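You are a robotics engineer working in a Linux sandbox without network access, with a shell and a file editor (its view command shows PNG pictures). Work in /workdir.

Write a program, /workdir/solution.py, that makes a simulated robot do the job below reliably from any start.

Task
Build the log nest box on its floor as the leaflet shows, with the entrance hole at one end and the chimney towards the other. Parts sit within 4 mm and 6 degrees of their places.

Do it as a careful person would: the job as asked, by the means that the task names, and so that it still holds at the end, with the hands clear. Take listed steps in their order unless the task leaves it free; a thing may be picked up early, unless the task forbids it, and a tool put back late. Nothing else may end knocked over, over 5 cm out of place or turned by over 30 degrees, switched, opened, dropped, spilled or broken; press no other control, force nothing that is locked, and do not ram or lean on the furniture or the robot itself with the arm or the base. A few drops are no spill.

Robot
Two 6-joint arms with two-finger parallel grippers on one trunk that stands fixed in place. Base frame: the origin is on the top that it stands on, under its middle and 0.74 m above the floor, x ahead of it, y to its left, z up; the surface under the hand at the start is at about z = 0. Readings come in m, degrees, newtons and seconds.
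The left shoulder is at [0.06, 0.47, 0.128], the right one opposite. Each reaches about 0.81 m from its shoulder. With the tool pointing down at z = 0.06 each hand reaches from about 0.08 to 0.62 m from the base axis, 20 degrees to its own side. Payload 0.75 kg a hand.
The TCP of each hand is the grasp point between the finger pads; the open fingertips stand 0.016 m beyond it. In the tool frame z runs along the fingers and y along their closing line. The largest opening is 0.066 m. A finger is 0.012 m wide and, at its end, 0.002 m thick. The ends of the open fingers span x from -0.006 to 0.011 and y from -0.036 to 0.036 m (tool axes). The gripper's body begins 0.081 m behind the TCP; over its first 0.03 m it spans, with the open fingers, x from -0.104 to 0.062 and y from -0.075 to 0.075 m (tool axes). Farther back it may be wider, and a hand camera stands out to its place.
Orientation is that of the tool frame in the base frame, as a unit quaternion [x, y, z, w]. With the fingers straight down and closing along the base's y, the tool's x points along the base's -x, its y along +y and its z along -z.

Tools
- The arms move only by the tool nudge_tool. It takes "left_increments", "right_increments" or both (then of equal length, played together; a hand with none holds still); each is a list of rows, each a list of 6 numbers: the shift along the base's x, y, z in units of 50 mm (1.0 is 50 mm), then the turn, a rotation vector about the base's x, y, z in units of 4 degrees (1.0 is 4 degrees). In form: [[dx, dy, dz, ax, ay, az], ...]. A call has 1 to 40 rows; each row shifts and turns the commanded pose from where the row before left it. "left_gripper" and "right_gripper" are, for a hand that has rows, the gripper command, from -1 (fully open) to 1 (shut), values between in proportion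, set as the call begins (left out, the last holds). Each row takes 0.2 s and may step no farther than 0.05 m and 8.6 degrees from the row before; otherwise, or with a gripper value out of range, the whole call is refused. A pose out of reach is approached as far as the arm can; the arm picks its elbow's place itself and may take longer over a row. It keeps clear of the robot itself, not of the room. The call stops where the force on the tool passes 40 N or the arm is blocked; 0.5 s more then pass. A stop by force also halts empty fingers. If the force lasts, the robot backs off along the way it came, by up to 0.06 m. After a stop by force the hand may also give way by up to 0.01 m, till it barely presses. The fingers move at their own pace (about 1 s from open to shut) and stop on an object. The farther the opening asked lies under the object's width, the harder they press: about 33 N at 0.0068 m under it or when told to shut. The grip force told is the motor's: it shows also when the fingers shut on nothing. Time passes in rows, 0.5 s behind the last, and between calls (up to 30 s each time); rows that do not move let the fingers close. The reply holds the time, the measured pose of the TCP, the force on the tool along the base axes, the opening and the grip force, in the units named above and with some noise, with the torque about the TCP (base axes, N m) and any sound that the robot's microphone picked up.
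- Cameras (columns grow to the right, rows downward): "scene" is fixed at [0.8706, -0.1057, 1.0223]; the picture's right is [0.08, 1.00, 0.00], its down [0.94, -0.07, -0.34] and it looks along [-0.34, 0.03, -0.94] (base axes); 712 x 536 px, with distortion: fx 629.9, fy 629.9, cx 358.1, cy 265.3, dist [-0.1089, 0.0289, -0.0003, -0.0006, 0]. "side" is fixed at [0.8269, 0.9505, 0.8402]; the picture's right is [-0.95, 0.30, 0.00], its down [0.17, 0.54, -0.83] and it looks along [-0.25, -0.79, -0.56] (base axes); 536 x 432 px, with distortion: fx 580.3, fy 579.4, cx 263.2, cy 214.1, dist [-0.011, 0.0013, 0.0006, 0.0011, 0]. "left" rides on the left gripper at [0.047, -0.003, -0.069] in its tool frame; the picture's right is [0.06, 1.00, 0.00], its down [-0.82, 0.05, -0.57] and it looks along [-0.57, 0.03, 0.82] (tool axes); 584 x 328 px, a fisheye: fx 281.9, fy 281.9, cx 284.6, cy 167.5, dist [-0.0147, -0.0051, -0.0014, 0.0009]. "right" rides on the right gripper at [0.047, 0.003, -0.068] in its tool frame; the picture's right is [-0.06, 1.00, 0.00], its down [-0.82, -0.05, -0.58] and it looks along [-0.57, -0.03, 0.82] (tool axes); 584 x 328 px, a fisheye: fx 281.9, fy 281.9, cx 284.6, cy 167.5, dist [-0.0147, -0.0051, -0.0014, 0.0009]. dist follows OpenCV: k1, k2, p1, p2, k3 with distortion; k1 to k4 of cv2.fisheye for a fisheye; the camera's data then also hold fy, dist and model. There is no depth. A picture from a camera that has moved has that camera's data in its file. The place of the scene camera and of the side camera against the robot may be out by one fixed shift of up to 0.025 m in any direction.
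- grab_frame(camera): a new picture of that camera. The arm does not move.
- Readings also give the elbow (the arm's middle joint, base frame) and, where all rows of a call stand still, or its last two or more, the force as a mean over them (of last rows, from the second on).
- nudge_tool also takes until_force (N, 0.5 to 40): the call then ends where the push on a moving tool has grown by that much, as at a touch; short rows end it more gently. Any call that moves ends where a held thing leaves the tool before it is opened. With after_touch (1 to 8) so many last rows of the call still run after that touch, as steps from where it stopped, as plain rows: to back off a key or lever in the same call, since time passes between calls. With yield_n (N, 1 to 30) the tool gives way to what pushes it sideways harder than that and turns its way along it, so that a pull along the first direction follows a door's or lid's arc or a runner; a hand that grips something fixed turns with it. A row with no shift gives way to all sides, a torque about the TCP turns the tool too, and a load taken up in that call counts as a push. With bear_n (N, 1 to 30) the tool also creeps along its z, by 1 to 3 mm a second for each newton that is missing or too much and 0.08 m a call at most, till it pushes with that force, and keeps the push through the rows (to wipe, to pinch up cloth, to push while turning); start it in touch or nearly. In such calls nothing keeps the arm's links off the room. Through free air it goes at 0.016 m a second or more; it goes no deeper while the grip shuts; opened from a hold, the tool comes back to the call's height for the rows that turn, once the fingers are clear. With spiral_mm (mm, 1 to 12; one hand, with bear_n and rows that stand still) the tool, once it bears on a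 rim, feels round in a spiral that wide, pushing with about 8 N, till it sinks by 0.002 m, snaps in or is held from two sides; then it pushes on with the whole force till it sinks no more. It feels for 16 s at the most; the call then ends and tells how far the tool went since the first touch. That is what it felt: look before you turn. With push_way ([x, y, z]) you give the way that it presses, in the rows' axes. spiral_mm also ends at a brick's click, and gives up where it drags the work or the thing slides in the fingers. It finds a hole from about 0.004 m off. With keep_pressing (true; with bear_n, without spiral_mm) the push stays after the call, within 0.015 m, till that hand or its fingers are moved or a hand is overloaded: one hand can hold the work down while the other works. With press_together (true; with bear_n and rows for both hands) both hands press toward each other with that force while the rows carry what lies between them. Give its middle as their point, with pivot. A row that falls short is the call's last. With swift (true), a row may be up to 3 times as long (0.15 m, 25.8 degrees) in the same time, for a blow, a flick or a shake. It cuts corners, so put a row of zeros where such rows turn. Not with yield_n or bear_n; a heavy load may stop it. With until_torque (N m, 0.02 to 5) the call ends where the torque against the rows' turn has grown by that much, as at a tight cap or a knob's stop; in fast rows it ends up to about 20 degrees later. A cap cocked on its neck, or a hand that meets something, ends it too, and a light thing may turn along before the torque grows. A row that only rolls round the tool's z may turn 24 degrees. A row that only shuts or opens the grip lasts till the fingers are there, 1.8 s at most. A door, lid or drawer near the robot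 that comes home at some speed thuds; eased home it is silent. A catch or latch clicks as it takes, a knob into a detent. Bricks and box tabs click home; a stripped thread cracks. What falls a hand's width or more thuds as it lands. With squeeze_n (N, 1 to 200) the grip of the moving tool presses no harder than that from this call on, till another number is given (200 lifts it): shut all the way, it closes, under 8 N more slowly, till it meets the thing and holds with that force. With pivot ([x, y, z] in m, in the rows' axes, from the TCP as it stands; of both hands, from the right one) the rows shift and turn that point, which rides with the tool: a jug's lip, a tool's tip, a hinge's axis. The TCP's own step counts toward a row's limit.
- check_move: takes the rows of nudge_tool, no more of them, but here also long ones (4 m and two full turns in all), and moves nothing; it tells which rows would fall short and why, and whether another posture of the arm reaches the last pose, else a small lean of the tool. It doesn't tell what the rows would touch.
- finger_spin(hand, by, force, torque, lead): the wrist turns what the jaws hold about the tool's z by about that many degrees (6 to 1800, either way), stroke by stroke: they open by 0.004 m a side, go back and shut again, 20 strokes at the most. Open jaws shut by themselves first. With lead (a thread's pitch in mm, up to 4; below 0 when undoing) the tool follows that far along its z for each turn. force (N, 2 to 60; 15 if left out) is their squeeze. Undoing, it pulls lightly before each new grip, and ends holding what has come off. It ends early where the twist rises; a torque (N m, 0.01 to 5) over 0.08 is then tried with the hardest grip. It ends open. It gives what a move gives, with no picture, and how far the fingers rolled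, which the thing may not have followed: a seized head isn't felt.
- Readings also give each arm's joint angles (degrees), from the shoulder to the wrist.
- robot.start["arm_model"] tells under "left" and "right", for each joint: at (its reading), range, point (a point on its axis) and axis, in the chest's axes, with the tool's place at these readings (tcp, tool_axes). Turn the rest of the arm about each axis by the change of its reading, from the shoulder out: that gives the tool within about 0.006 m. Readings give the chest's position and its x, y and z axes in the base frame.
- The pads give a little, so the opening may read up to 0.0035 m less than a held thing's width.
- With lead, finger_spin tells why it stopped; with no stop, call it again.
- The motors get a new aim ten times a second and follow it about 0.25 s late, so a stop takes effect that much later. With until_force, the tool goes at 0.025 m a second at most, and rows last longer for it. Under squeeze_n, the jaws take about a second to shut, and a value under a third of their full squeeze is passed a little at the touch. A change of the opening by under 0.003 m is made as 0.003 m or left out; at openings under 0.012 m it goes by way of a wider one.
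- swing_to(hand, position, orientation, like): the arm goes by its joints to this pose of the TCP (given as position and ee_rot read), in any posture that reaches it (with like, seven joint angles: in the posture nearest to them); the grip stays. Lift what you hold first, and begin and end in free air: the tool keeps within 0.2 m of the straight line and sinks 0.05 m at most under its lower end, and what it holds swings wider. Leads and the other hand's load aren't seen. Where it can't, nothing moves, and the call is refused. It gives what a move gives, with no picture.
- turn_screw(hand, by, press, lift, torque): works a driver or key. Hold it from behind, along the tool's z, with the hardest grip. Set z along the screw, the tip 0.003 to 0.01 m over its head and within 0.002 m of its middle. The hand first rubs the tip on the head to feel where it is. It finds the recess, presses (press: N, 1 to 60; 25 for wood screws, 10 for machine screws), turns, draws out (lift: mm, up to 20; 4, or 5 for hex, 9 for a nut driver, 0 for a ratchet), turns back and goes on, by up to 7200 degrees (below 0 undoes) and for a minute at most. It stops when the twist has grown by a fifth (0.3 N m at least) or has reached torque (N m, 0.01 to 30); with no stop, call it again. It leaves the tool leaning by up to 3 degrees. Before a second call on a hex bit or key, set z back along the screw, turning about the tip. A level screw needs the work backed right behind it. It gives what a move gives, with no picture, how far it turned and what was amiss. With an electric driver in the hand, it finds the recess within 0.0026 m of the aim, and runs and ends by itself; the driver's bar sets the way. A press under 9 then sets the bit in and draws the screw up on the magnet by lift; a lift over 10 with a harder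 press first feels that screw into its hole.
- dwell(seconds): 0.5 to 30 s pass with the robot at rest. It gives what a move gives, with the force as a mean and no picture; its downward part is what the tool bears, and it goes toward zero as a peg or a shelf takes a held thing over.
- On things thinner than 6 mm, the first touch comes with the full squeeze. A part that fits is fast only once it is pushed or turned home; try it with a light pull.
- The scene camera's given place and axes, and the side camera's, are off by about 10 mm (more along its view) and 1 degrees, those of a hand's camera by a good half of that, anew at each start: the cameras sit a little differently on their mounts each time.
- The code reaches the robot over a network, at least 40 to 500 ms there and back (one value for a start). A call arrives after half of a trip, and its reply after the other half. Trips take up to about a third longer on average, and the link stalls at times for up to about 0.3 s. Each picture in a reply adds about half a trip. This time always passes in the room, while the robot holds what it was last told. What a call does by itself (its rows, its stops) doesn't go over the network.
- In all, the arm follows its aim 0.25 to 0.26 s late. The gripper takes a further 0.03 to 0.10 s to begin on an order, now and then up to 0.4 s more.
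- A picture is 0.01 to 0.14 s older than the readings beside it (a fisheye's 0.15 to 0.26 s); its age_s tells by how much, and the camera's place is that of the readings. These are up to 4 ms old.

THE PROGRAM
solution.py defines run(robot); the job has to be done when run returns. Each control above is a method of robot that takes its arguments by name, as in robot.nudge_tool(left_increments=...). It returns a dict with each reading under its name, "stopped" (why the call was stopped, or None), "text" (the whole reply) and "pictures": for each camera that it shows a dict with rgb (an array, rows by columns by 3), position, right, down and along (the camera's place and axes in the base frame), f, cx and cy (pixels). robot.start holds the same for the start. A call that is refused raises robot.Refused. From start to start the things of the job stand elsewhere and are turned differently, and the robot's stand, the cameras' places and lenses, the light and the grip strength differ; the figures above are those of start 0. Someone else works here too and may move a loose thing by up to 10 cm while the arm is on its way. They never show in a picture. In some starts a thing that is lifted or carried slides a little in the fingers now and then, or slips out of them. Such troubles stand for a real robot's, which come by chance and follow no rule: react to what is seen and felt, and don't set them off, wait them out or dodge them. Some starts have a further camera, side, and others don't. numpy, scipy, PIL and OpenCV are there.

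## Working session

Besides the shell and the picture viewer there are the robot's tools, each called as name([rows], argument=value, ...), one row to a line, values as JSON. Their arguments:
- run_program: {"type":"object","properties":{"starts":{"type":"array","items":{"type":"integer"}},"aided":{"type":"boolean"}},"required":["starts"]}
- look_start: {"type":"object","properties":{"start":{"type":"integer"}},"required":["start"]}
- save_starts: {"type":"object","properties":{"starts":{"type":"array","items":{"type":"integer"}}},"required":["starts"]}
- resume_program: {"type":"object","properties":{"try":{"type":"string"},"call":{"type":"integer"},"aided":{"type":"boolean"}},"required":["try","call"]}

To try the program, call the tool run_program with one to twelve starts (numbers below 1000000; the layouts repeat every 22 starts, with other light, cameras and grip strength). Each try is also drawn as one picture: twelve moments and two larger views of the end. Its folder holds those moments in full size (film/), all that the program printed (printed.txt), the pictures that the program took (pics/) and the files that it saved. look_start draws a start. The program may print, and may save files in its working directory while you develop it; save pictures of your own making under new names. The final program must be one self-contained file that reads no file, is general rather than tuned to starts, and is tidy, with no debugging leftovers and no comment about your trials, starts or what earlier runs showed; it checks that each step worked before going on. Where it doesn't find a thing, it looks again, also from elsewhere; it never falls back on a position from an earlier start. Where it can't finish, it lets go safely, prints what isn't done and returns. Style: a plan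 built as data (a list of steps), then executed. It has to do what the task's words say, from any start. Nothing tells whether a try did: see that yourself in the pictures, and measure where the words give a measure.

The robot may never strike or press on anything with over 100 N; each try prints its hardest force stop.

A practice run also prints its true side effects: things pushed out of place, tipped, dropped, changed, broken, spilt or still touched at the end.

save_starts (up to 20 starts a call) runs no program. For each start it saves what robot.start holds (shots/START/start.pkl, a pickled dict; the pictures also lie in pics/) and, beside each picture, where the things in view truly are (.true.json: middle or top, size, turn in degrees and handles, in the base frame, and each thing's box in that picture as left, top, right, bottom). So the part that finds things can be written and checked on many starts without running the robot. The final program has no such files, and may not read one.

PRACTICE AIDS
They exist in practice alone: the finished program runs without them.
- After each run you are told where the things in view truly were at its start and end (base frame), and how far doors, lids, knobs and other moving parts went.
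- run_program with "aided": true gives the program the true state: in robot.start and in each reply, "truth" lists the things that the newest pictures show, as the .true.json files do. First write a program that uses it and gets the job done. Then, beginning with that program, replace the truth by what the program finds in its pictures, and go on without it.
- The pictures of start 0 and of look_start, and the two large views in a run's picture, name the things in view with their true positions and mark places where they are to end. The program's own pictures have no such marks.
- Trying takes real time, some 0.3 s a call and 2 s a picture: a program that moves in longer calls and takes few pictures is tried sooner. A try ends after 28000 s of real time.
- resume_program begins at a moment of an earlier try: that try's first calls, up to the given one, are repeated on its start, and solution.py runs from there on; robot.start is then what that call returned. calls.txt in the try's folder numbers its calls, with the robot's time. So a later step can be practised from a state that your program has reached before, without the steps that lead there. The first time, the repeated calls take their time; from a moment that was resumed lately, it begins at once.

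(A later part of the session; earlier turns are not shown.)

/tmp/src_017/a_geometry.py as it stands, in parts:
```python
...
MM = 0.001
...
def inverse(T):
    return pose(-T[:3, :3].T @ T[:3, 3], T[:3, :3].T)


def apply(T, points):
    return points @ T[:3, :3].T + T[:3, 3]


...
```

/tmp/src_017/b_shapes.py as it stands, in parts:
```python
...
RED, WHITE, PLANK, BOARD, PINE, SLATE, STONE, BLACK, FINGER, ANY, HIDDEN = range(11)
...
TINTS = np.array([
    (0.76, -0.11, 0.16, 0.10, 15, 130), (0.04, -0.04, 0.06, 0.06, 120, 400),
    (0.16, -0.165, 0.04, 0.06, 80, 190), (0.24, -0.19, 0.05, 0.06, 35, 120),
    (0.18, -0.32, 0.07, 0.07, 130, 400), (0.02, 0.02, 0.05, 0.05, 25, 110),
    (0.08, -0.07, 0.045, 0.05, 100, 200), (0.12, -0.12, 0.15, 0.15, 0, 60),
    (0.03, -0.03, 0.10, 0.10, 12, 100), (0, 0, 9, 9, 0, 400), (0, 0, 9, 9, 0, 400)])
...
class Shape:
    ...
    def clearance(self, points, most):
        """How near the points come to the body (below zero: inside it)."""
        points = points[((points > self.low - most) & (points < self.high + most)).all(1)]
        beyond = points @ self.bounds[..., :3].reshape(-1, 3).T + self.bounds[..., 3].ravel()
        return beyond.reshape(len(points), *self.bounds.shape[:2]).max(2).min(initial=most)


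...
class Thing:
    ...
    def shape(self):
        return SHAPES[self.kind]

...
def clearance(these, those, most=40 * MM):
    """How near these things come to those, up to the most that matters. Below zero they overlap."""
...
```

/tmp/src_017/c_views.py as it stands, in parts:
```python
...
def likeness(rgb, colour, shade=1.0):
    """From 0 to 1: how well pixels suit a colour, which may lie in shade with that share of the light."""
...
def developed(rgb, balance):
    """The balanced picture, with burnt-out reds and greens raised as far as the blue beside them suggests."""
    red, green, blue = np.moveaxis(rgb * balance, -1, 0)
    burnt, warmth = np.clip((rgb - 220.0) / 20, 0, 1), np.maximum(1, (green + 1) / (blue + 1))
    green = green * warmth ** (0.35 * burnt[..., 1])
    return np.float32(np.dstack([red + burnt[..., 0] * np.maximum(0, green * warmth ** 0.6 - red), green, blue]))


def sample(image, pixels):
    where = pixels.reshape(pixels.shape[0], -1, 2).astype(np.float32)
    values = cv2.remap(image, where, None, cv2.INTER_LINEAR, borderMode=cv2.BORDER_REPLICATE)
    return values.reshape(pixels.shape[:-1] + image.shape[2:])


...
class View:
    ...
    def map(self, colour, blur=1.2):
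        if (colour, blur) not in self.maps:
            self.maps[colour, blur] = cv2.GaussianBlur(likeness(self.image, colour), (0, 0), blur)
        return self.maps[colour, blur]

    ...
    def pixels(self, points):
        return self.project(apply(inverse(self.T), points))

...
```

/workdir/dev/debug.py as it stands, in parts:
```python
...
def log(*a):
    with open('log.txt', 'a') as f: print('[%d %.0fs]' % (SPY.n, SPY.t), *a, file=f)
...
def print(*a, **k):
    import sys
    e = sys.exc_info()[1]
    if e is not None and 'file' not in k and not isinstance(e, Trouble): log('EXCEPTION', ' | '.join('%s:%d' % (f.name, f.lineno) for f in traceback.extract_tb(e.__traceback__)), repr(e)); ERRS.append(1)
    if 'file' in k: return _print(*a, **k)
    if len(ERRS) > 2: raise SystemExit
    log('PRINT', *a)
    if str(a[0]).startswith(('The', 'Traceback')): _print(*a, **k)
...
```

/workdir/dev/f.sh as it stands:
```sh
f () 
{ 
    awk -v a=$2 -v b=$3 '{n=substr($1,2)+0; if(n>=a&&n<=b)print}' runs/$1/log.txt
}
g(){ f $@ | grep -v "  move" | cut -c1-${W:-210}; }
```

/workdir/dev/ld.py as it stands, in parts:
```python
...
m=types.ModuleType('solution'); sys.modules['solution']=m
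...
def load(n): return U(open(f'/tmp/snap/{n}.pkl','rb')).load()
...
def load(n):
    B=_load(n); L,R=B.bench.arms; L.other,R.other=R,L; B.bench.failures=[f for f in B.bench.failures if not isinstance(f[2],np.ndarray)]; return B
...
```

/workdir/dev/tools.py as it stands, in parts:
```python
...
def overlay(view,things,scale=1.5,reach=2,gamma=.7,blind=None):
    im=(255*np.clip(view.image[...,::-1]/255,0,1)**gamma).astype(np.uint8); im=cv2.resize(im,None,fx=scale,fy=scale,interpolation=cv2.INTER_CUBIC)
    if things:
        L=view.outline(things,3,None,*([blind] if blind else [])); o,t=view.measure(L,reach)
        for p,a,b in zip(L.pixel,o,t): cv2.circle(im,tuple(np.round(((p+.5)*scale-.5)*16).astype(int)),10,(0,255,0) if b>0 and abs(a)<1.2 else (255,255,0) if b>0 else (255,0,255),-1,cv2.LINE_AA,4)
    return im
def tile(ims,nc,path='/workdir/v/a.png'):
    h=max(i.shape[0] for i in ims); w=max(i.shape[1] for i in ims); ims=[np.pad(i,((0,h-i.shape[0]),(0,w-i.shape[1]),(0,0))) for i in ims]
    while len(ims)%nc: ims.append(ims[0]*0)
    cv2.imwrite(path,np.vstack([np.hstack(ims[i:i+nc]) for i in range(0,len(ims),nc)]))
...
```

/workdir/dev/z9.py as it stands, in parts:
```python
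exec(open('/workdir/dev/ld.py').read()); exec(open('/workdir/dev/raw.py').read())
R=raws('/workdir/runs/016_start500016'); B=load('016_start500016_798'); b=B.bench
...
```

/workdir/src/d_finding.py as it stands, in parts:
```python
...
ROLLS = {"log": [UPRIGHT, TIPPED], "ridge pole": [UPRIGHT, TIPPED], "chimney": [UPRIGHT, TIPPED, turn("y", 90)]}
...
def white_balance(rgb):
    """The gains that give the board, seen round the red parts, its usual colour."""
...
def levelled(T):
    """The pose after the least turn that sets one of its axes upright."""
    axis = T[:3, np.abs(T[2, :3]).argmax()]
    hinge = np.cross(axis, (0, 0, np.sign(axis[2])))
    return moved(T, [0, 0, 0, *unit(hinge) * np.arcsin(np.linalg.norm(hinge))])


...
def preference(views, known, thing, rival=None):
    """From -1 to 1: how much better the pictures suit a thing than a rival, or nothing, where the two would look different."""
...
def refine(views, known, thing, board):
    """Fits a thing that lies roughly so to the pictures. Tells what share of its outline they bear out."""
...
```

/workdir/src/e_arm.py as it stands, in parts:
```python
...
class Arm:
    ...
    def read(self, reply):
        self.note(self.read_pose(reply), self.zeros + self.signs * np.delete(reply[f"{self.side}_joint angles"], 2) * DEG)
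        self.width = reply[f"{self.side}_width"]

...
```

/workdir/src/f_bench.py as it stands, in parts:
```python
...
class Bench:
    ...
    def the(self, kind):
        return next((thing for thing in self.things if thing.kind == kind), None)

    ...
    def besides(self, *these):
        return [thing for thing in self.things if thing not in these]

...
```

```bash
cd /workdir; . dev/f.sh; grep "=== STEP\|> take\|> put_down\|> hunt\|> lose\|examine\|MISSING\|> clear" runs/020_start114/log.txt | cut -c1-150 | awk 'NR>24' | head -70
```

```text
[134 362s] examine ridge pole False [0. 0. 0. 0. 0. 0.] at [422.2 128.   20. ] zz [ 0. -0. 10.]
[134 362s] > lose ridge pole
[142 382s] === STEP 2 log [56. -0. 30.]
[142 382s] > take right log  
[174 434s] examine ridge pole False [0. 0. 0. 0. 0. 0.] at [422.4 128.3  20. ] zz [ 0.  0. 10.]
[174 434s] > lose ridge pole
[174 434s] > hunt
[179 455s] examine ridge pole False [0. 0. 0. 0. 0. 0.] at [422.5 128.2  20. ] zz [-0. -0. 10.]
[179 455s] > lose ridge pole
[182 462s] examine ridge pole False [0. 0. 0. 0. 0. 0.] at [422.4 128.3  20. ] zz [-0.  0. 10.]
[182 462s] > lose ridge pole
[197 497s] examine ridge pole False [0. 0. 0. 0. 0. 0.] at [422.  128.7  20. ] zz [ 0.  0. 10.]
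[197 497s] > lose ridge pole
[203 512s] examine ridge pole False [0. 0. 0. 0. 0. 0.] at [421.9 128.6  20. ] zz [ 0. -0. 10.]
[203 512s] > lose ridge pole
[211 538s] examine ridge pole False [0. 0. 0. 0. 0. 0.] at [422.1 128.2  20. ] zz [ 0. -0. 10.]
[211 538s] > lose ridge pole
[219 558s] === STEP 3 log [ 0. 56. 42.]
[219 558s] > take right log  
[248 601s] examine ridge pole False [0. 0. 0. 0. 0. 0.] at [425.2 129.2  23.7] zz [ 0. 10. -0.]
[248 601s] > lose ridge pole
[248 601s] > hunt
[253 621s] examine ridge pole False [0. 0. 0. 0. 0. 0.] at [422.1 128.5  20. ] zz [-0. -0. 10.]
[253 621s] > lose ridge pole
[256 627s] examine ridge pole False [0. 0. 0. 0. 0. 0.] at [421.9 128.8  20. ] zz [ 0. -0. 10.]
[256 627s] > lose ridge pole
[271 662s] examine ridge pole False [0. 0. 0. 0. 0. 0.] at [421.8 128.8  20. ] zz [-0. -0. 10.]
[271 662s] > lose ridge pole
[277 676s] examine ridge pole False [0. 0. 0. 0. 0. 0.] at [422.1 128.2  20. ] zz [-0. -0. 10.]
[277 676s] > lose ridge pole
[285 703s] examine ridge pole False [0. 0. 0. 0. 0. 0.] at [422.2 128.2  20. ] zz [-0. -0. 10.]
[285 703s] > lose ridge pole
[293 723s] === STEP 3 log [  0. -56.  42.]
[293 723s] > take right log  
[305 745s] > take left log  
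[343 816s] examine ridge pole False [0. 0. 0. 0. 0. 0.] at [421.6 128.6  20. ] zz [ 0. -0. 10.]
[343 816s] > lose ridge pole
[343 816s] > hunt
[348 836s] examine ridge pole False [0. 0. 0. 0. 0. 0.] at [421.7 128.6  20. ] zz [ 0. -0. 10.]
[348 836s] > lose ridge pole
[351 843s] examine ridge pole False [0. 0. 0. 0. 0. 0.] at [421.9 128.9  20. ] zz [-0.  0. 10.]
[351 843s] > lose ridge pole
[366 878s] examine ridge pole False [0. 0. 0. 0. 0. 0.] at [421.8 128.3  20. ] zz [ 0.  0. 10.]
[366 878s] > lose ridge pole
[372 893s] examine ridge pole False [0. 0. 0. 0. 0. 0.] at [421.9 128.1  20. ] zz [-0.  0. 10.]
[372 893s] > lose ridge pole
[380 919s] examine ridge pole False [0. 0. 0. 0. 0. 0.] at [422.2 128.   20. ] zz [-0.  0. 10.]
[380 919s] > lose ridge pole
[388 937s] === STEP 4 log [-56.   0.  54.]
[388 937s] > take right log  
[418 994s] examine ridge pole False [0. 0. 0. 0. 0. 0.] at [422.  128.3  20. ] zz [ 0. -0. 10.]
[418 994s] > lose ridge pole
[418 994s] > hunt
[423 1014s] examine ridge pole False [0. 0. 0. 0. 0. 0.] at [422.2 128.5  20. ] zz [-0. -0. 10.]
[423 1014s] > lose ridge pole
[426 1021s] examine ridge pole False [0. 0. 0. 0. 0. 0.] at [422.2 128.6  20. ] zz [ 0.  0. 10.]
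[426 1021s] > lose ridge pole
[441 1057s] examine ridge pole False [0. 0. 0. 0. 0. 0.] at [422. 128.  20.] zz [-0. -0. 10.]
[441 1057s] > lose ridge pole
[447 1073s] examine ridge pole False [0. 0. 0. 0. 0. 0.] at [421.8 127.9  20. ] zz [ 0. -0. 10.]
[447 1073s] > lose ridge pole
[455 1099s] examine ridge pole False [0. 0. 0. 0. 0. 0.] at [422.3 128.4  20. ] zz [-0.  0. 10.]
[455 1099s] > lose ridge pole
[463 1117s] === STEP 4 log [56. -0. 54.]
[463 1117s] > take right log  
[492 1175s] examine ridge pole False [0. 0. 0. 0. 0. 0.] at [422.  128.1  20. ] zz [ 0.  0. 10.]
[492 1175s] > lose ridge pole
[492 1175s] > hunt
[497 1192s] examine ridge pole False [0. 0. 0. 0. 0. 0.] at [422.3 128.3  20. ] zz [-0.  0. 10.]
[497 1192s] > lose ridge pole
```

```bash
cd /workdir; cat src/d_finding.py; . dev/f.sh; W=200 f 020_start114 24 135 | grep -v "  move" | head -40; cat dev/ld.py
```

```text
# ---------------------------------------------------------------- finding things in a picture

BOARD_TOP = 12 * MM
FEET = {"log": 0.8 * MM, "ridge pole": 0.4 * MM}
CELL = 3 * MM
AREA = np.stack(np.meshgrid(np.arange(0.06, 0.86, CELL), np.arange(-0.8, 0.8, CELL), indexing="ij"), -1)

# The ways in which each kind of thing can lie.
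UPRIGHT, TIPPED = np.eye(4), turn("x", 90)
RESTS = {kind: [UPRIGHT] for kind in ("board", "leaflet", "floor", "roof")}
RESTS.update({kind: [UPRIGHT, TIPPED] for kind in ("log", "plain gable", "entrance gable", "ridge pole", "chimney")})
ROLLS = {"log": [UPRIGHT, TIPPED], "ridge pole": [UPRIGHT, TIPPED], "chimney": [UPRIGHT, TIPPED, turn("y", 90)]}
FIXTURES = "board", "leaflet", "floor"


def white_balance(rgb):
    """The gains that give the board, seen round the red parts, its usual colour."""
    rgb = cv2.blur(rgb.astype(np.float32), (3, 3))
    red = cv2.morphologyEx(np.uint8(rgb[..., 0] > 1.75 * rgb[..., 1] + 8), cv2.MORPH_OPEN, np.ones((4, 4)))
    away = cv2.distanceTransform(1 - red, cv2.DIST_L2, 3)
    around = rgb[(away > 6) & (away < 16)]
    around = around[(around[:, 0] > 1.08 * around[:, 1]) & (around[:, 0] < 1.6 * around[:, 1])]
    return BOARD_RGB / np.median(around, axis=0) if len(around) > 200 else np.ones(3)


def levelled(T):
    """The pose after the least turn that sets one of its axes upright."""
    axis = T[:3, np.abs(T[2, :3]).argmax()]
    hinge = np.cross(axis, (0, 0, np.sign(axis[2])))
    return moved(T, [0, 0, 0, *unit(hinge) * np.arcsin(np.linalg.norm(hinge))])


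def lay(thing, board):
    """Lowers a thing on to the board or the table. Tells whether it is sure to lie level there."""
    corners = apply(thing.T, thing.shape.corners)
    on_board = np.zeros(9, bool)
    if board is not None and thing.kind != "board":
        local = apply(inverse(board.T), np.vstack([corners, thing.middle]))
        on_board = (np.abs(local[:, :2]) < board.shape.high[:2]).all(1)
    thing.T = shift(z=BOARD_TOP * on_board[-1] + FEET.get(thing.kind, 0) - corners[:, 2].min()) @ thing.T
    level = on_board.all() or not on_board.any() or thing.kind in ("floor", "leaflet")
    thing.doubt = spread((10, 10, 0.3), (0.15, 0.15, 5)) if level else spread((10, 10, 3), (2, 2, 5))
    return level


def probes(kind, rest):
    """Groups of points on a lying thing that show one colour, and groups beside it that lack its main colour."""
    thing = Thing(kind, rest)
    corners = apply(rest, thing.shape.corners)
    low, high = corners.min(0), corners.max(0)
    xs, ys = (np.linspace(a + 4 * MM, b - 4 * MM, int(np.clip((b - a) / (6 * MM), 3, 25)) | 1) for a, b in zip(low[:2], high[:2]))
    eye = np.array([0, 0, 100.0])
    rays = unit(np.array([(x, y, 0) for x in xs for y in ys]) - eye)
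    depth, colours, owner = cast([thing], eye, rays)
    points = (eye + rays * depth[:, None] + (0, 0, BOARD_TOP * (kind not in ("board", "leaflet")) - low[2]))[owner == 0]
    colours = colours[owner == 0]
    groups = [(colour, True, points[(colours == colour) & ((points[:, 0] > 0) == half)])
              for colour in set(colours) if colour < ANY for half in (False, True)]
    for outward in np.vstack([np.eye(3)[:2], -np.eye(3)[:2]]):
        rim = points[points @ outward > (points @ outward).max() - MM]
        groups.append((np.bincount(colours[colours < ANY]).argmax(), False, rim + outward * (12 * MM + (high - low).max() / 60)))
    most = 18 if (high - low).max() < 0.3 else 90
    return [(colour, shows, np.random.default_rng(0).permutation(group)[:most if shows else most // 3])
            for colour, shows, group in groups if len(group)]


def sightings(view, known, kind, rest, board):
    """Poses at which the colours that the known things leave unexplained suit this kind of thing, best first."""
    *_, colour, owner = view.render(known, (0, 0), view.size, 2)
    taken = cv2.resize(np.float32((owner >= 0) & (colour != BOARD) | np.isin(colour, (FINGER, HIDDEN))), tuple(view.size))
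    groups, margin, maps = probes(kind, rest), int(0.55 / CELL), {}

    def seen_from_above(colour, level):
        if (colour, level) not in maps:
            pixels = view.pixels(np.dstack([AREA, np.full(AREA.shape[:2], level * 6 * MM)]))
            free = (1 - sample(taken, pixels)) * view.holds(pixels)
            maps[colour, level] = np.pad(free * sample(view.map(colour), pixels) + (1 - free) * 0.2, margin, constant_values=0.2)
        return maps[colour, level]

    score, yaw = np.zeros((2, *AREA.shape[:2]), np.float32)
    for degrees in range(-30, 31, 3) if kind == "leaflet" else range(-180, 180, 5):
        product = 1.0
        for colour, shows, points in groups:
            cells = np.round(apply(turn("z", degrees), points) / (CELL, CELL, 6 * MM)).astype(int) + (margin, margin, 0)
            mean = sum(seen_from_above(colour, k)[i:i + len(score), j:j + score.shape[1]] for i, j, k in cells) / len(cells)
            product *= mean if shows else 1 - 0.7 * mean
        yaw[product > score] = degrees
        score = np.maximum(score, product)
    score **= 1 / (len(groups) - 4)
    if board is not None:
        outside = (np.abs((AREA - board.T[:2, 3]) @ board.T[:2, :2]) - board.shape.high[:2]).max(2)
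        score *= np.clip(1.2 - outside / 0.3, 0, 1)
    while score.max() > 0.15:
        i, j = np.unravel_index(score.argmax(), score.shape)
        yield shift(*AREA[i, j]) @ turn("z", yaw[i, j]) @ rest
        score[max(i - 6, 0):i + 7, max(j - 6, 0):j + 7] = 0


def suitability(rgb, colours):
    return np.where(colours == ANY, 0.35, likeness(rgb, colours, 0.3))


def preference(views, known, thing, rival=None):
    """From -1 to 1: how much better the pictures suit a thing than a rival, or nothing, where the two would look different."""
    values = [np.zeros(20)]
    for view in views:
        box = view.pixels(np.vstack([apply(each.T, each.shape.corners) for each in (thing, rival) if each]))
        low, high = np.maximum(box.min(0), 0), np.minimum(box.max(0), view.size)
        if (high - low > 2).all():
            stride = max(1.5, np.sqrt(np.prod(high - low) / 4000))
            (pixels, _, own, _), (_, _, other, _) = (view.render(known + [each] * bool(each), low, high, stride) for each in (thing, rival))
            differ = (own != other) & (own != HIDDEN) & (other != HIDDEN)
            rgb = sample(view.image, pixels)[differ]
            values.append(suitability(rgb, own[differ]) - suitability(rgb, other[differ]))
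    return np.concatenate(values).mean()


def patches(shape):
    """Points spread over a body's skin, the way that each faces, and its colour."""
    size = shape.high - shape.low
    counts = np.maximum(2, np.round(size / np.sqrt(size @ np.roll(size, 1) / 110))).astype(int)
    grid = [low + extent * (np.arange(count) + 0.5) / count for low, extent, count in zip(shape.low, size, counts)]
    found = []
    for normal in np.vstack([np.eye(3), -np.eye(3)]):
        rays = unit(np.array(list(itertools.product(*([0] if n else line for n, line in zip(normal, grid))))) - 100 * normal)
        near, way, colour = shape.cast(100 * normal, rays)
        found += [(100 * normal + ray * far, normal, tint) for ray, far, tint in zip(rays[near], way, colour) if far < np.inf and tint < ANY]
    return map(np.array, zip(*found))


def novelty(view, known, colours):
    """On a coarse grid: how much better each pixel suits these colours than the known things, and how far off those are."""
    pixels, depth, expected, _ = view.render(known, (0, 0), view.size, 2)
    rgb, open_to_view = sample(view.image, pixels), (expected != HIDDEN) & (expected != FINGER)
    gains = np.zeros((ANY, *depth.shape), np.float32)
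    for colour in colours:
        gains[colour] = cv2.GaussianBlur((likeness(rgb, colour, 0.3) - suitability(rgb, expected)) * open_to_view, (0, 0), 0.8)
    return gains, np.minimum(depth, 9)


def blots(view, gain, depth, size):
    """Points in the room behind the blots of a gain that are no wider than that size."""
    _, labels, boxes, _ = cv2.connectedComponentsWithStats(np.uint8(cv2.erode(gain, np.ones((2, 2))) > 0.3))
    rows, columns = np.nonzero((labels > 0) & (boxes[labels, 2:4].max(2) * 2 * depth / view.focal[0] < 1.5 * size))
    if not len(rows):
        return []
    return list(view.T[:3, 3] + view.rays(2 * np.column_stack([columns, rows])) * (depth[rows, columns, None] - 25 * MM))


def relief(things):
    """The height of what lies in each cell of the area."""
    eye = np.array([0.4, 0, 100])
    rays = unit(np.insert(AREA, 2, 0, 2).reshape(-1, 3) - eye)
    return (eye[2] + rays[:, 2] * cast(things, eye, rays)[0]).reshape(AREA.shape[:2])


def tumble(views, known, kind, near, reach):
    """The pose in which a fallen thing, resting on whatever lies there, best explains what the known things don't."""
    shape, random = SHAPES[kind], np.random.default_rng(0)
    points, normals, colours = patches(shape)
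    maps, main = [novelty(view, known, set(colours)) for view in views], np.bincount(colours).argmax()
    seeds = [seed for view, (gains, depth) in zip(views, maps) for seed in blots(view, gains[main], depth, np.linalg.norm(shape.high - shape.low))
             if (np.abs(seed - near)[:2] < reach).all()]
    if not seeds:
        return None
    ground, centre = relief(known), points.mean(0)

    def ranking(R, at):
        """Drops the poses on to the relief, and ranks them by the colours seen and by how firmly they rest."""
        levers, facing = (np.float32(vectors @ R.transpose(0, 2, 1)) for vectors in (points - centre, normals))
        i, j = np.clip((levers[..., :2] + at[:, None, :2] - AREA[0, 0]) / CELL + 0.5, 0, np.array(ground.shape) - 1).astype(int).T
        gaps = levers[..., 2] - ground[i.T, j.T]
        at[:, 2] = -gaps.min(1)
        wobble = np.max([np.where(sign * levers[..., k] > 0, gaps, 1).min(1) for k in (0, 1) for sign in (1, -1)], axis=0) + at[:, 2]
        score, skin = -wobble / (70 * MM), levers + np.float32(at[:, None])
        for view, (gains, depth) in zip(views, maps):
            towards = np.float32(view.T[:3, 3]) - skin
            far = np.linalg.norm(towards, axis=2)
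            u, v = np.clip(view.pixels(skin) / 2 + 0.5, 0, np.array(depth.shape[::-1]) - 1).astype(int).T
            shown = np.maximum(0, (facing * towards).sum(2) / far) * (far < depth[v.T, u.T] + 8 * MM)
            score += (shown * gains[colours, v.T, u.T]).sum(1) * 4 / (len(points) * len(views))
        return np.argsort(-score)

    count = 10000
    tilts = Rotation.from_rotvec(random.normal(size=(count, 3)) * random.choice([0, 10, 25, 45], (count, 1)) * DEG)
    yaws = Rotation.from_rotvec(random.uniform(-np.pi, np.pi, (count, 1)) * (0, 0, 1))
    R = (yaws * tilts).as_matrix() @ random.choice(RESTS[kind], count)[:, :3, :3]
    at = random.choice(seeds, count) - (R @ (random.choice(points[colours == main], count) - centre)[..., None])[..., 0]
    for scale in 14, 10, 7, 4, 2:
        best = np.repeat(ranking(R, at)[:60], 40)
        steps = random.normal(size=(len(best), 6)) * scale * np.repeat([MM, DEG], 3) * random.uniform(size=(len(best), 1))
        R, at = Rotation.from_rotvec(steps[:, 3:]).as_matrix() @ R[best], at[best] + steps[:, :3]
    best = ranking(R, at)[0]
    return Thing(kind, pose(at[best] - R[best] @ centre, R[best]), spread(5, 5))


def refine(views, known, thing, board):
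    """Fits a thing that lies roughly so to the pictures. Tells what share of its outline they bear out."""
    lay(thing, board)
    degrees = 0.7 / np.linalg.norm(thing.shape.high - thing.shape.low)
    search(views, known + [thing], thing, spread((6, 6, 0.01), (0.01, 0.01, degrees)), 1200)
    lay(thing, board)
    return fit(views, known + [thing], [Tie(thing, thing.T, thing.doubt)], (3, 2, 2), [thing])[thing].share


def fallen(views, known, kind, board, near, reach):
    """The ways in which a fallen thing may lie, each with the share of its outline that the pictures bear out."""
    rough = tumble(views, known, kind, near, reach)
    for roll in ROLLS.get(kind, [UPRIGHT]) + [turn("x", 45), turn("x", -45)] * (kind in ROLLS) if rough else []:
        thing, flat = replace(rough, T=rough.T @ roll), Thing(kind, levelled(rough.T @ roll))
        if lay(flat, board) and abs(flat.middle[2] - thing.middle[2]) < 4 * MM and distance(flat.T, thing.T)[1] < 6:
            yield refine(views[-1:], known, flat, board), flat
        else:
            yield 0.85 * fit(views, known + [thing], [Tie(thing, thing.T, spread(3, 4))], (5, 3, 2, 2), [thing])[thing].share, thing


def likeliest(views, known, tried, count=1, least=0.35):
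    """Up to count of the tried things that outline and colours bear out best, and that overlap no others."""
    tried = [(share, preference(views, known, thing), thing) for share, thing in tried if share > least]
    found = []
    for _, colouring, thing in sorted(tried, key=lambda entry: -entry[0] * entry[1]):
        core = apply(thing.T, 0.7 * thing.shape.skin) + 0.3 * thing.middle - 0.3 * thing.T[:3, 3]
        depth = min((other.shape.clearance(apply(inverse(other.T), core), MM) for other in known + found if other.kind != "board"), default=0)
        if len(found) < count and (depth > -2 * MM or thing.kind == "roof") and colouring > (0 if thing.kind in FIXTURES else 0.2):
            thing.T = thing.T @ turn("x", 180 * (thing.kind in ROLLS and thing.T[2, 2] < 0))
            found.append(thing)
    return found


def find(view, known, kind, count, board, any_way_up=True, least=0.35):
    """Up to count things of a kind that the picture shows besides the known ones."""
    tried = list(fallen([view], known, kind, board, board.middle, (0.32, 0.62))) if any_way_up and board and kind not in FIXTURES else []
    for rest in RESTS[kind][:1 + any_way_up]:
        own = []
        for T in sightings(view, known, kind, rest, board):
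            if len(own) == count + 4:
                break
            if all(np.linalg.norm((other.T - T)[:2, 3]) > 30 * MM for share, other in own if share > 0.5):
                thing = Thing(kind, T)
                own.append((refine([view], known, thing, board), thing))
        tried += own
    return likeliest([view], known, tried, count, least)
[24 86s] evidence plain gable {'gable': 0.89, 'roof': 1.02} 
[24 86s] look  r 595/676 d[-7.5  7.2  6.8  2.2  1.2 -3.3] floor 80/84 MOVED log [-0.6  3.3 -0.  -0.  -0.  -0.9] 0.7s
[24 86s] evidence entrance gable {'gable': 0.96, 'roof': 1.02} 
[24 86s] look  r 578/658 d[-1.4 -2.  -0.8  0.7  0.2 -0.1] floor 107/112 0.7s
[24 86s] evidence plain gable {'gable': 0.98, 'roof': 1.02} 
[24 86s] look  r 621/729 d[ 1.4 -1.4 -0.7  0.4  0.3 -0. ] floor 88/102 0.8s
[24 86s] evidence plain gable {'gable': 1.15, 'roof': 1.02} 
[24 86s] look  r 639/728 d[ 1.4 -0.8 -0.8 -0.1  0.1 -0.1] floor 42/42 0.2s
[24 86s] evidence plain gable {'gable': 1.51, 'roof': 1.02} 
[24 86s] look  r 606/703 d[ 0.3 -0.1 -0.1 -0.1  0.1  0.1] floor 44/48 0.2s
[24 86s] > park right
[26 93s] glance scene MISSING ridge pole
[26 93s] > hunt
[26 93s] > park left
[26 93s] > park right
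[27 93s] glance scene MISSING ridge pole
[28 93s] glance side NEW ridge pole [421.8 127.4  20. ]
[28 93s] > peer 
[30 107s] evidence roof {'gable': 1.51, 'roof': 1.39} 
[30 107s] evidence entrance gable {'gable': 1.41, 'roof': 1.39} 
[30 107s] look  l 481/545 d[-0.3 -0.3 -0.  -0.1 -0.1 -0.1] floor 12/13 0.2s
[30 107s] examine ridge pole False [0. 0. 0. 0. 0. 0.] at [421.9 128.3  20. ] zz [ 0. -0. 10.]
[30 107s] > lose ridge pole
[30 107s] > peer  
[32 114s] evidence plain gable {'gable': 1.64, 'roof': 1.39} 
[32 114s] look  r 601/669 d[ 0.8  0.2 -0.6  0.   0.  -0. ] floor 164/169 0.2s
[32 114s] > peer  
[34 118s] evidence plain gable {'gable': 2.31, 'roof': 1.39} 
[34 118s] look  r 449/524 d[ 0.2  0.1  0.3  0.2  0.1 -0.1] floor 0/0 0.2s
[34 118s] > peer  
[36 122s] evidence roof {'gable': 2.31, 'roof': 1.64} 
[36 122s] evidence entrance gable {'gable': 2.2, 'roof': 1.64} 
[36 122s] look  l 418/434 d[ 0.5 -0.7  0.2 -0.   0.1  0.1] floor 0/0 0.2s
[36 122s] > peer  
[38 126s] look  r 58/59 d[-0.3 -0.1 -0.3 -0.1  0.   0. ] floor 0/0 0.1s
[38 126s] > peer  
[40 131s] look  l 33/34 d[ 0.1  0.2 -0.1  0.1 -0.   0. ] floor 0/0 0.1s
[40 131s] > peer  
[43 136s] evidence entrance gable {'gable': 2.24, 'roof': 1.64} 
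[43 136s] look  +S r 572/665 d[ 0.4  0.1 -1.5  0.1  0.  -0.1] floor 204/206 0.4s
import sys,types,pickle,glob,time
m=types.ModuleType('solution'); sys.modules['solution']=m
exec(compile(''.join(open(f).read() for f in sorted(glob.glob('/workdir/src/*.py')))+open('/workdir/dev/tools.py').read(),'solution.py','exec'),m.__dict__)
globals().update({k:v for k,v in m.__dict__.items() if not k.startswith('__')})
np.set_printoptions(linewidth=220, suppress=True, precision=1)
class U(pickle.Unpickler):
    def persistent_load(s,p): return None
def load(n): return U(open(f'/tmp/snap/{n}.pkl','rb')).load()
_load=load
def load(n):
    B=_load(n); L,R=B.bench.arms; L.other,R.other=R,L; B.bench.failures=[f for f in B.bench.failures if not isinstance(f[2],np.ndarray)]; return B
def nextstep(B):
    key=lambda s:(s.stage,s.kind,tuple(np.round(s.place[:3,3],4)))
    done={key(s) for s in B.done}
    return [s for s in PLAN if key(s) not in done][0]
```

```bash
cd /workdir; export OMP_NUM_THREADS=1; python3 dev/snap.py runs/020_start114 26 30 | tail -2; cat dev/snap.py; cat > /tmp/a.py <<'E'
exec(open('/workdir/dev/ld.py').read())
B=load('020_start114_30'); b=B.bench; th=b.the('ridge pole'); v=b.close_up; known=b.besides(th)
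flat=[replace(th,T=levelled(th.T)@roll) for roll in ROLLS['ridge pole']]
for f in flat:
    s=refine([v],known,f,b.the('board')); print(s,preference([v],known,f),preference([b.overview],known,f),f.middle*1e3)
    core = apply(f.T, 0.7 * f.shape.skin) + 0.3 * f.middle - 0.3 * f.T[:3, 3]
    print(sorted((round(o.shape.clearance(apply(inverse(o.T), core), MM)*1e3,1),o.kind) for o in known)[:2])
for vv in v,b.overview:
    px=vv.pixels(apply(th.T,np.array([[x,0,.008] for x in (-.04,-.02,0,.02,.04)]))); rgb=sample(vv.image,px[None])[0]; print(rgb, [likeness(rgb,c).mean().round(2) for c in range(ANY)])
print(TINTS[PINE], PINE, b.balance)
tile([overlay(v,b.things,1.5,gamma=1),overlay(b.overview,[],1.3,gamma=1)],2)
E
python3 /tmp/a.py; grep -n "TINTS" -B6 -A14 src/b_shapes.py | head -50
```

```text
saved 26
saved 30
# snap.py RUNDIR n1 n2 ... : replay the run's own solution.py and pickle the builder at these calls -> /tmp/snap/RUN_n.pkl
exec(open('/workdir/dev/replay.py').read())
import os, shutil, types, copy
d=os.path.abspath(sys.argv[1]); name=os.path.basename(d); stops=list(map(int,sys.argv[2:]))
w='/tmp/rp_'+name; shutil.rmtree(w,ignore_errors=True); os.makedirs(w); os.makedirs('/tmp/snap',exist_ok=True); os.chdir(w)
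m=types.ModuleType('solution'); sys.modules['solution']=m
src=d+'/solution.py' if os.path.exists(d+'/solution.py') else '/workdir/solution.py'
exec(compile(open(src).read(),'solution.py','exec'),m.__dict__)
class P(pickle.Pickler):
    def persistent_id(s,o): return 'robot' if isinstance(o,m.Spy) else None
log0=m.log; seen=set()
def log(*a):
    log0(*a); n=m.SPY.n
    if n in stops and n not in seen and a[0] in('look','glance'):
        seen.add(n); P(open(f'/tmp/snap/{name}_{n}.pkl','wb')).dump(m.BUILDER); print('saved',n,flush=True)
        if n==max(stops): os._exit(0)
m.log=log
try: m.run(Replay(d))
except End as e: print('end',e)
0.4576271186440678 0.12353670846509283 0.3093658880444995 [421.9 128.3  20. ]
[(np.float64(1.0), 'board'), (np.float64(1.0), 'chimney')]
0.4673913043478261 0.09174389216347119 0.29564939697201437 [425.1 128.3  23.7]
[(np.float64(1.0), 'board'), (np.float64(1.0), 'chimney')]
[[207.4 195.  169.8]
 [211.7 199.3 173.9]
 [206.8 197.  181. ]
 [207.2 197.8 179.3]
 [210.  198.5 174.7]] [np.float32(0.03), np.float32(0.63), np.float32(0.19), np.float32(0.04), np.float32(0.12), np.float32(0.05), np.float32(0.68), np.float32(0.01), np.float32(0.05)]
[[215.5 191.7 149.8]
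 [214.1 190.8 148.6]
 [219.7 200.7 158. ]
 [214.9 192.8 150.9]
 [221.3 199.  156.4]] [np.float32(0.04), np.float32(0.11), np.float32(0.41), np.float32(0.06), np.float32(0.5), np.float32(0.01), np.float32(0.11), np.float32(0.01), np.float32(0.04)]
[  0.2  -0.3   0.1   0.1 130.  400. ] 4 {'scene': array([0.8, 0.8, 0.8]), 'left': array([0.8, 0.8, 0.8]), 'right': array([0.9, 0.9, 0.9]), 'side': array([0.9, 0.9, 0.9])}
2-
3-# ---------------------------------------------------------------- what the things look like (mm)
4-
5-RED, WHITE, PLANK, BOARD, PINE, SLATE, STONE, BLACK, FINGER, ANY, HIDDEN = range(11)
6-
7-# For each colour: log(R/G) and log(B/G), their spreads, and the range of G.
8:TINTS = np.array([
9-    (0.76, -0.11, 0.16, 0.10, 15, 130), (0.04, -0.04, 0.06, 0.06, 120, 400),
10-    (0.16, -0.165, 0.04, 0.06, 80, 190), (0.24, -0.19, 0.05, 0.06, 35, 120),
11-    (0.18, -0.32, 0.07, 0.07, 130, 400), (0.02, 0.02, 0.05, 0.05, 25, 110),
12-    (0.08, -0.07, 0.045, 0.05, 100, 200), (0.12, -0.12, 0.15, 0.15, 0, 60),
13-    (0.03, -0.03, 0.10, 0.10, 12, 100), (0, 0, 9, 9, 0, 400), (0, 0, 9, 9, 0, 400)])
14-BOARD_RGB = np.array([104.0, 81.0, 66.3])
15-
16-
17-def block(x0, x1, y0, y1, z0, z1):
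18-    return np.array(list(itertools.product((x0, x1), (y0, y1), (z0, z1))), float)
19-
20-
21-def prism(outline, axis, *stations):
22-    """An outline, drawn in the two other axes, repeated at the stations along one axis."""
```

View /workdir/v/a.png

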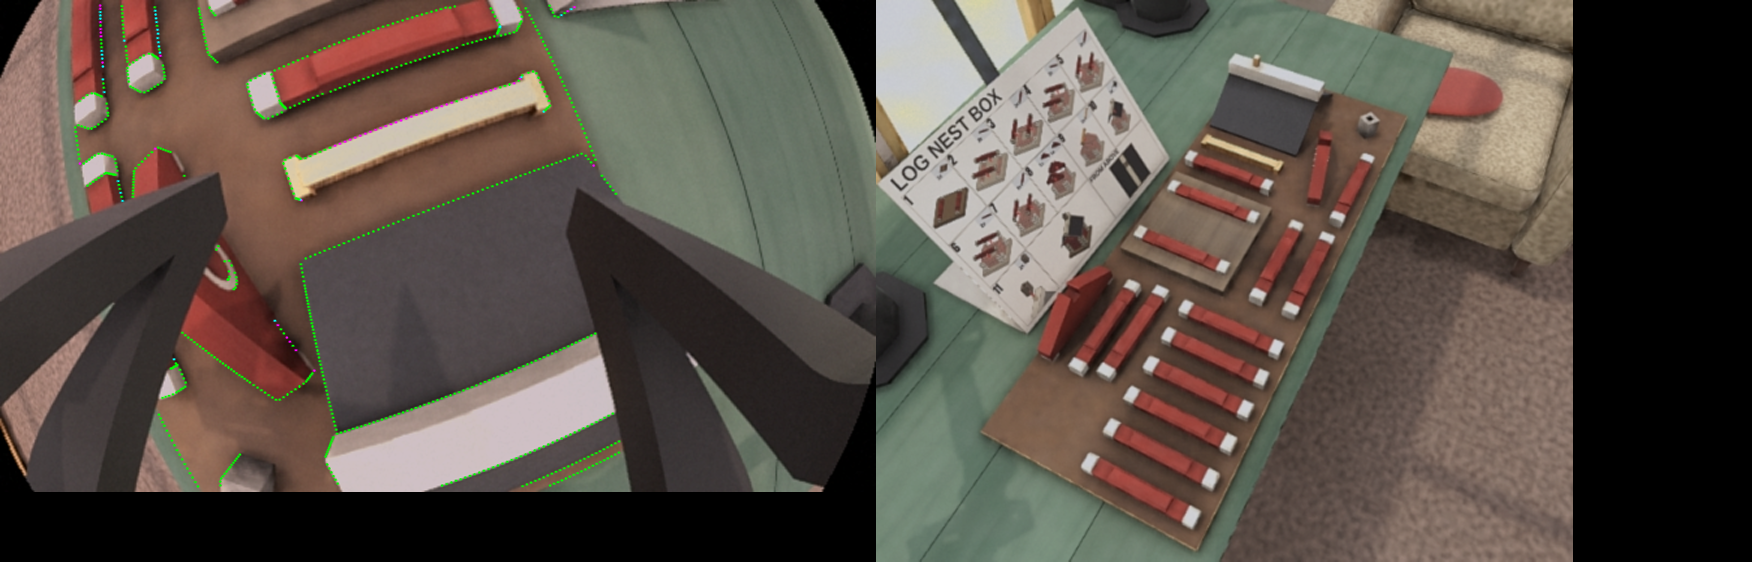

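```bash
cd /workdir; export OMP_NUM_THREADS=1; cat > dev/pine.py <<'E'
exec(open('/workdir/dev/ld.py').read())
import json,re,os
rows=[]
def pic(p):
    j=json.load(open(p[:-4]+'.json')); j['rgb']=cv2.imread(p)[...,::-1].copy(); return j
for s in range(40):
    for cam in 'scene','side':
        p=f'shots/{s}/pics/000_{cam}.png'
        if not os.path.exists(p): continue
        t=[x for x in json.load(open(p[:-4]+'.true.json')) if x['name']=='ridge pole'] if os.path.exists(p[:-4]+'.true.json') else []
        if not t: continue
        j=pic(p); l,tp,r,b=map(int,t[0]['box']); c=j['rgb'][max(tp,0):b+1,max(l,0):r+1].reshape(-1,3).astype(float)
        c=c[(c[:,1]>110)&(c[:,2]<.97*c[:,1])&(c[:,0]>=.97*c[:,1])]
        if len(c)<20: continue
        c=c[np.argsort(-c[:,1])[:len(c)//2]]; m=np.median(c,0); bal=white_balance(j['rgb']); d=developed(m[None,None],bal)[0,0]
        rows.append((m[1],s,cam,m,bal,d,np.log((d[0]+4)/(d[1]+4)),np.log((d[2]+4)/(d[1]+4)),likeness(d,PINE)))
for r in sorted(rows,key=lambda r:r[0]): print(r[1],r[2],r[3],np.round(r[4]*100),r[5],'%.2f %.2f L%.2f'%r[6:])
E
python3 dev/pine.py | awk 'NR%2==0'; python3 - <<'E'
import cv2,glob
for f in ['runs/020_start114/pics/'+x for x in sorted(__import__('os').listdir('runs/020_start114/pics')) if x.endswith('left.png')][5:7]:
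    im=cv2.imread(f)[::-1,::-1,::-1]; print(f,[tuple(map(int,im[y,x])) for x,y in ((240,102),(270,92),(300,80),(330,68),(196,115),(270,100))])
E
```

```text
runs/020_start114/pics/017_left.png [(142, 116, 104), (158, 131, 117), (126, 104, 94), (130, 109, 98), (42, 40, 39), (168, 142, 125)]
runs/020_start114/pics/040_left.png [(96, 93, 92), (94, 93, 93), (82, 81, 81), (100, 96, 95), (92, 88, 88), (100, 95, 97)]Traceback (most recent call last):
  File "/workdir/dev/pine.py", line 10, in <module>
    t=[x for x in json.load(open(p[:-4]+'.true.json')) if x['name']=='ridge pole'] if os.path.exists(p[:-4]+'.true.json') else []
                                                          ~^^^^^^^^
TypeError: string indices must be integers, not 'str'
```

```bash
cd /workdir; export OMP_NUM_THREADS=1; python3 -c "
import json; j=json.load(open('shots/0/pics/000_scene.true.json')); print(j.keys()); print([x for v in j.values() if isinstance(v,list) for x in v if isinstance(x,dict)][-1])"; python3 - <<'E'
import cv2,glob
f='/workdir/runs/020_start114/pics/'
import os; print([x for x in sorted(os.listdir(f)) if x.endswith('png')][:18])
E
```

```text
dict_keys(['time_s', 'things'])
{'name': 'ridge pole', 'centre': [0.43, 0.122, 0.02], 'size': [0.024, 0.156, 0.016], 'yaw': 90.0, 'tilt': 0, 'foot_top_z': [0.012, 0.028], 'box': [466, 154, 494, 239]}
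['000_left.png', '000_right.png', '000_scene.png', '000_side.png', '004_scene.png', '007_left.png', '009_left.png', '012_left.png', '014_left.png', '017_left.png', '021_right.png', '024_right.png', '027_right.png', '030_right.png', '032_right.png', '035_scene.png', '036_scene.png', '037_side.png']
```

```bash
cd /workdir; export OMP_NUM_THREADS=1; sed -i "s/json.load(open(p\[:-4\]+'.true.json')) if x/json.load(open(p[:-4]+'.true.json'))['things'] if x/" dev/pine.py; python3 dev/pine.py | awk 'NR%2==0'; python3 - <<'E'
import cv2,glob
f='/workdir/runs/020_start114/pics/'
import os; n=[x for x in sorted(os.listdir(f)) if x.endswith('left.png')][6]; print(n)
for n in '040_left.png','039_left.png','041_left.png':
  if os.path.exists(f+n):
    im=cv2.imread(f+n)[...,::-1]; print(n,[tuple(map(int,im[y,x])) for x,y in ((240,102),(270,92),(300,80),(330,68),(196,115),(270,100))])
E
```

```text
2 scene [206. 176. 131.] [131. 126. 120.] [270.4 221.2 156.6] 0.20 -0.34 L0.96
7 scene [233. 189. 129.] [110. 112. 118.] [257.  211.3 152.1] 0.19 -0.32 L0.99
4 side [229. 191. 145.] [95. 98. 98.] [218.1 186.9 142.3] 0.15 -0.27 L0.79
24 side [234. 191. 137.] [104. 103. 102.] [242.8 195.8 139.5] 0.21 -0.33 L0.93
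39 scene [214. 194. 140.] [107. 102. 106.] [229.4 197.  148.1] 0.15 -0.28 L0.84
0 scene [228. 199. 150.] [118. 110. 103.] [269.1 218.2 154.9] 0.21 -0.34 L0.94
35 side [231. 199. 152.] [102. 100.  95.] [237.9 199.  145.1] 0.18 -0.31 L0.99
20 side [236. 200. 143.] [ 91.  93. 100.] [218.1 186.7 142.9] 0.15 -0.26 L0.76
28 side [243. 202. 146.] [92. 91. 92.] [223.2 182.9 134.2] 0.20 -0.30 L0.96
29 scene [244. 204. 147.] [109. 107. 106.] [267.8 219.  156.4] 0.20 -0.33 L0.97
25 scene [254. 207. 142.] [ 94.  96. 103.] [237.7 198.  146.3] 0.18 -0.30 L0.96
35 scene [255. 207. 150.] [90. 96. 97.] [240.2 199.1 145.3] 0.18 -0.31 L0.99
0 side [248. 209. 158.] [101.  97.  93.] [250.9 201.8 146.4] 0.21 -0.31 L0.92
18 side [252. 209. 148.] [87. 89. 95.] [219.4 185.6 140.2] 0.16 -0.27 L0.86
26 side [236. 209. 158.] [108. 101.  95.] [259.2 211.9 150.1] 0.20 -0.34 L0.96
30 side [250. 211. 156.] [81. 79. 80.] [203.3 166.7 124.4] 0.19 -0.28 L0.91
36 side [238. 213. 161.] [90. 88. 87.] [220.6 186.9 140.7] 0.16 -0.28 L0.87
16 side [245. 214. 155.] [101.  98. 100.] [251.5 210.  155.2] 0.18 -0.30 L0.96
11 side [250.  218.5 166. ] [89. 86. 83.] [225. 187. 137.] 0.18 -0.30 L0.98
13 side [255.  219.  159.5] [86. 88. 91.] [230.  193.5 144.9] 0.17 -0.28 L0.91
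33 scene [249. 220. 159.] [95. 93. 96.] [244.2 205.1 153. ] 0.17 -0.29 L0.92
22 scene [255. 221. 150.] [81. 84. 96.] [218.8 187.3 143.7] 0.15 -0.26 L0.75
17 side [244. 222. 171.] [89. 84. 80.] [227.1 188.5 136.4] 0.18 -0.32 L1.00
36 scene [248. 223. 168.] [89. 87. 87.] [232.9 196.7 145.9] 0.17 -0.29 L0.93
32 side [255. 224. 169.] [95. 88. 87.] [241.3 200.6 146.6] 0.18 -0.31 L0.99
31 scene [238. 226. 175.] [96. 92. 91.] [249.2 214.  158.7] 0.15 -0.29 L0.90
8 side [254. 228. 176.] [78. 77. 76.] [215.5 182.6 133.1] 0.16 -0.31 L0.97
23 scene [244. 230. 179.] [87. 88. 89.] [242.5 210.5 159.4] 0.14 -0.27 L0.78
1 side [255. 231. 177.] [88. 86. 83.] [252.1 210.6 147.1] 0.18 -0.35 L0.94
9 scene [255. 232. 176.] [96. 90. 84.] [273.2 223.3 148.3] 0.20 -0.40 L0.66
4 scene [255. 235. 174.] [87. 87. 87.] [261.8 219.9 152. ] 0.17 -0.36 L0.89
39 side [255. 237. 184.] [89. 84. 84.] [251.8 216.  154.9] 0.15 -0.33 L0.94
5 scene [251. 241. 191.] [88. 85. 84.] [257.2 222.4 160.1] 0.14 -0.32 L0.91
23 side [255. 242. 182.] [80. 79. 79.] [249.7 210.5 143.1] 0.17 -0.38 L0.80
26 scene [255. 244. 185.] [89. 87. 82.] [290.6 238.1 151.8] 0.20 -0.44 L0.44
27 scene [255.  249.  202.5] [79. 78. 77.] [238.3 208.8 154.9] 0.13 -0.29 L0.81
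37 side [255. 253. 198.] [73. 71. 70.] [227.9 195.7 138.7] 0.15 -0.34 L0.92
27 side [255. 254. 206.] [78. 76. 72.] [245.3 210.1 147.9] 0.15 -0.34 L0.92
5 side [255. 255. 200.] [76. 72. 72.] [230.8 200.1 144.8] 0.14 -0.32 L0.90
22 side [255. 255. 194.] [70. 70. 76.] [215.6 191.5 146.5] 0.12 -0.26 L0.64
040_left.png
040_left.png [(255, 255, 234), (255, 255, 232), (252, 255, 227), (247, 251, 220), (254, 255, 214), (150, 110, 75)]
```

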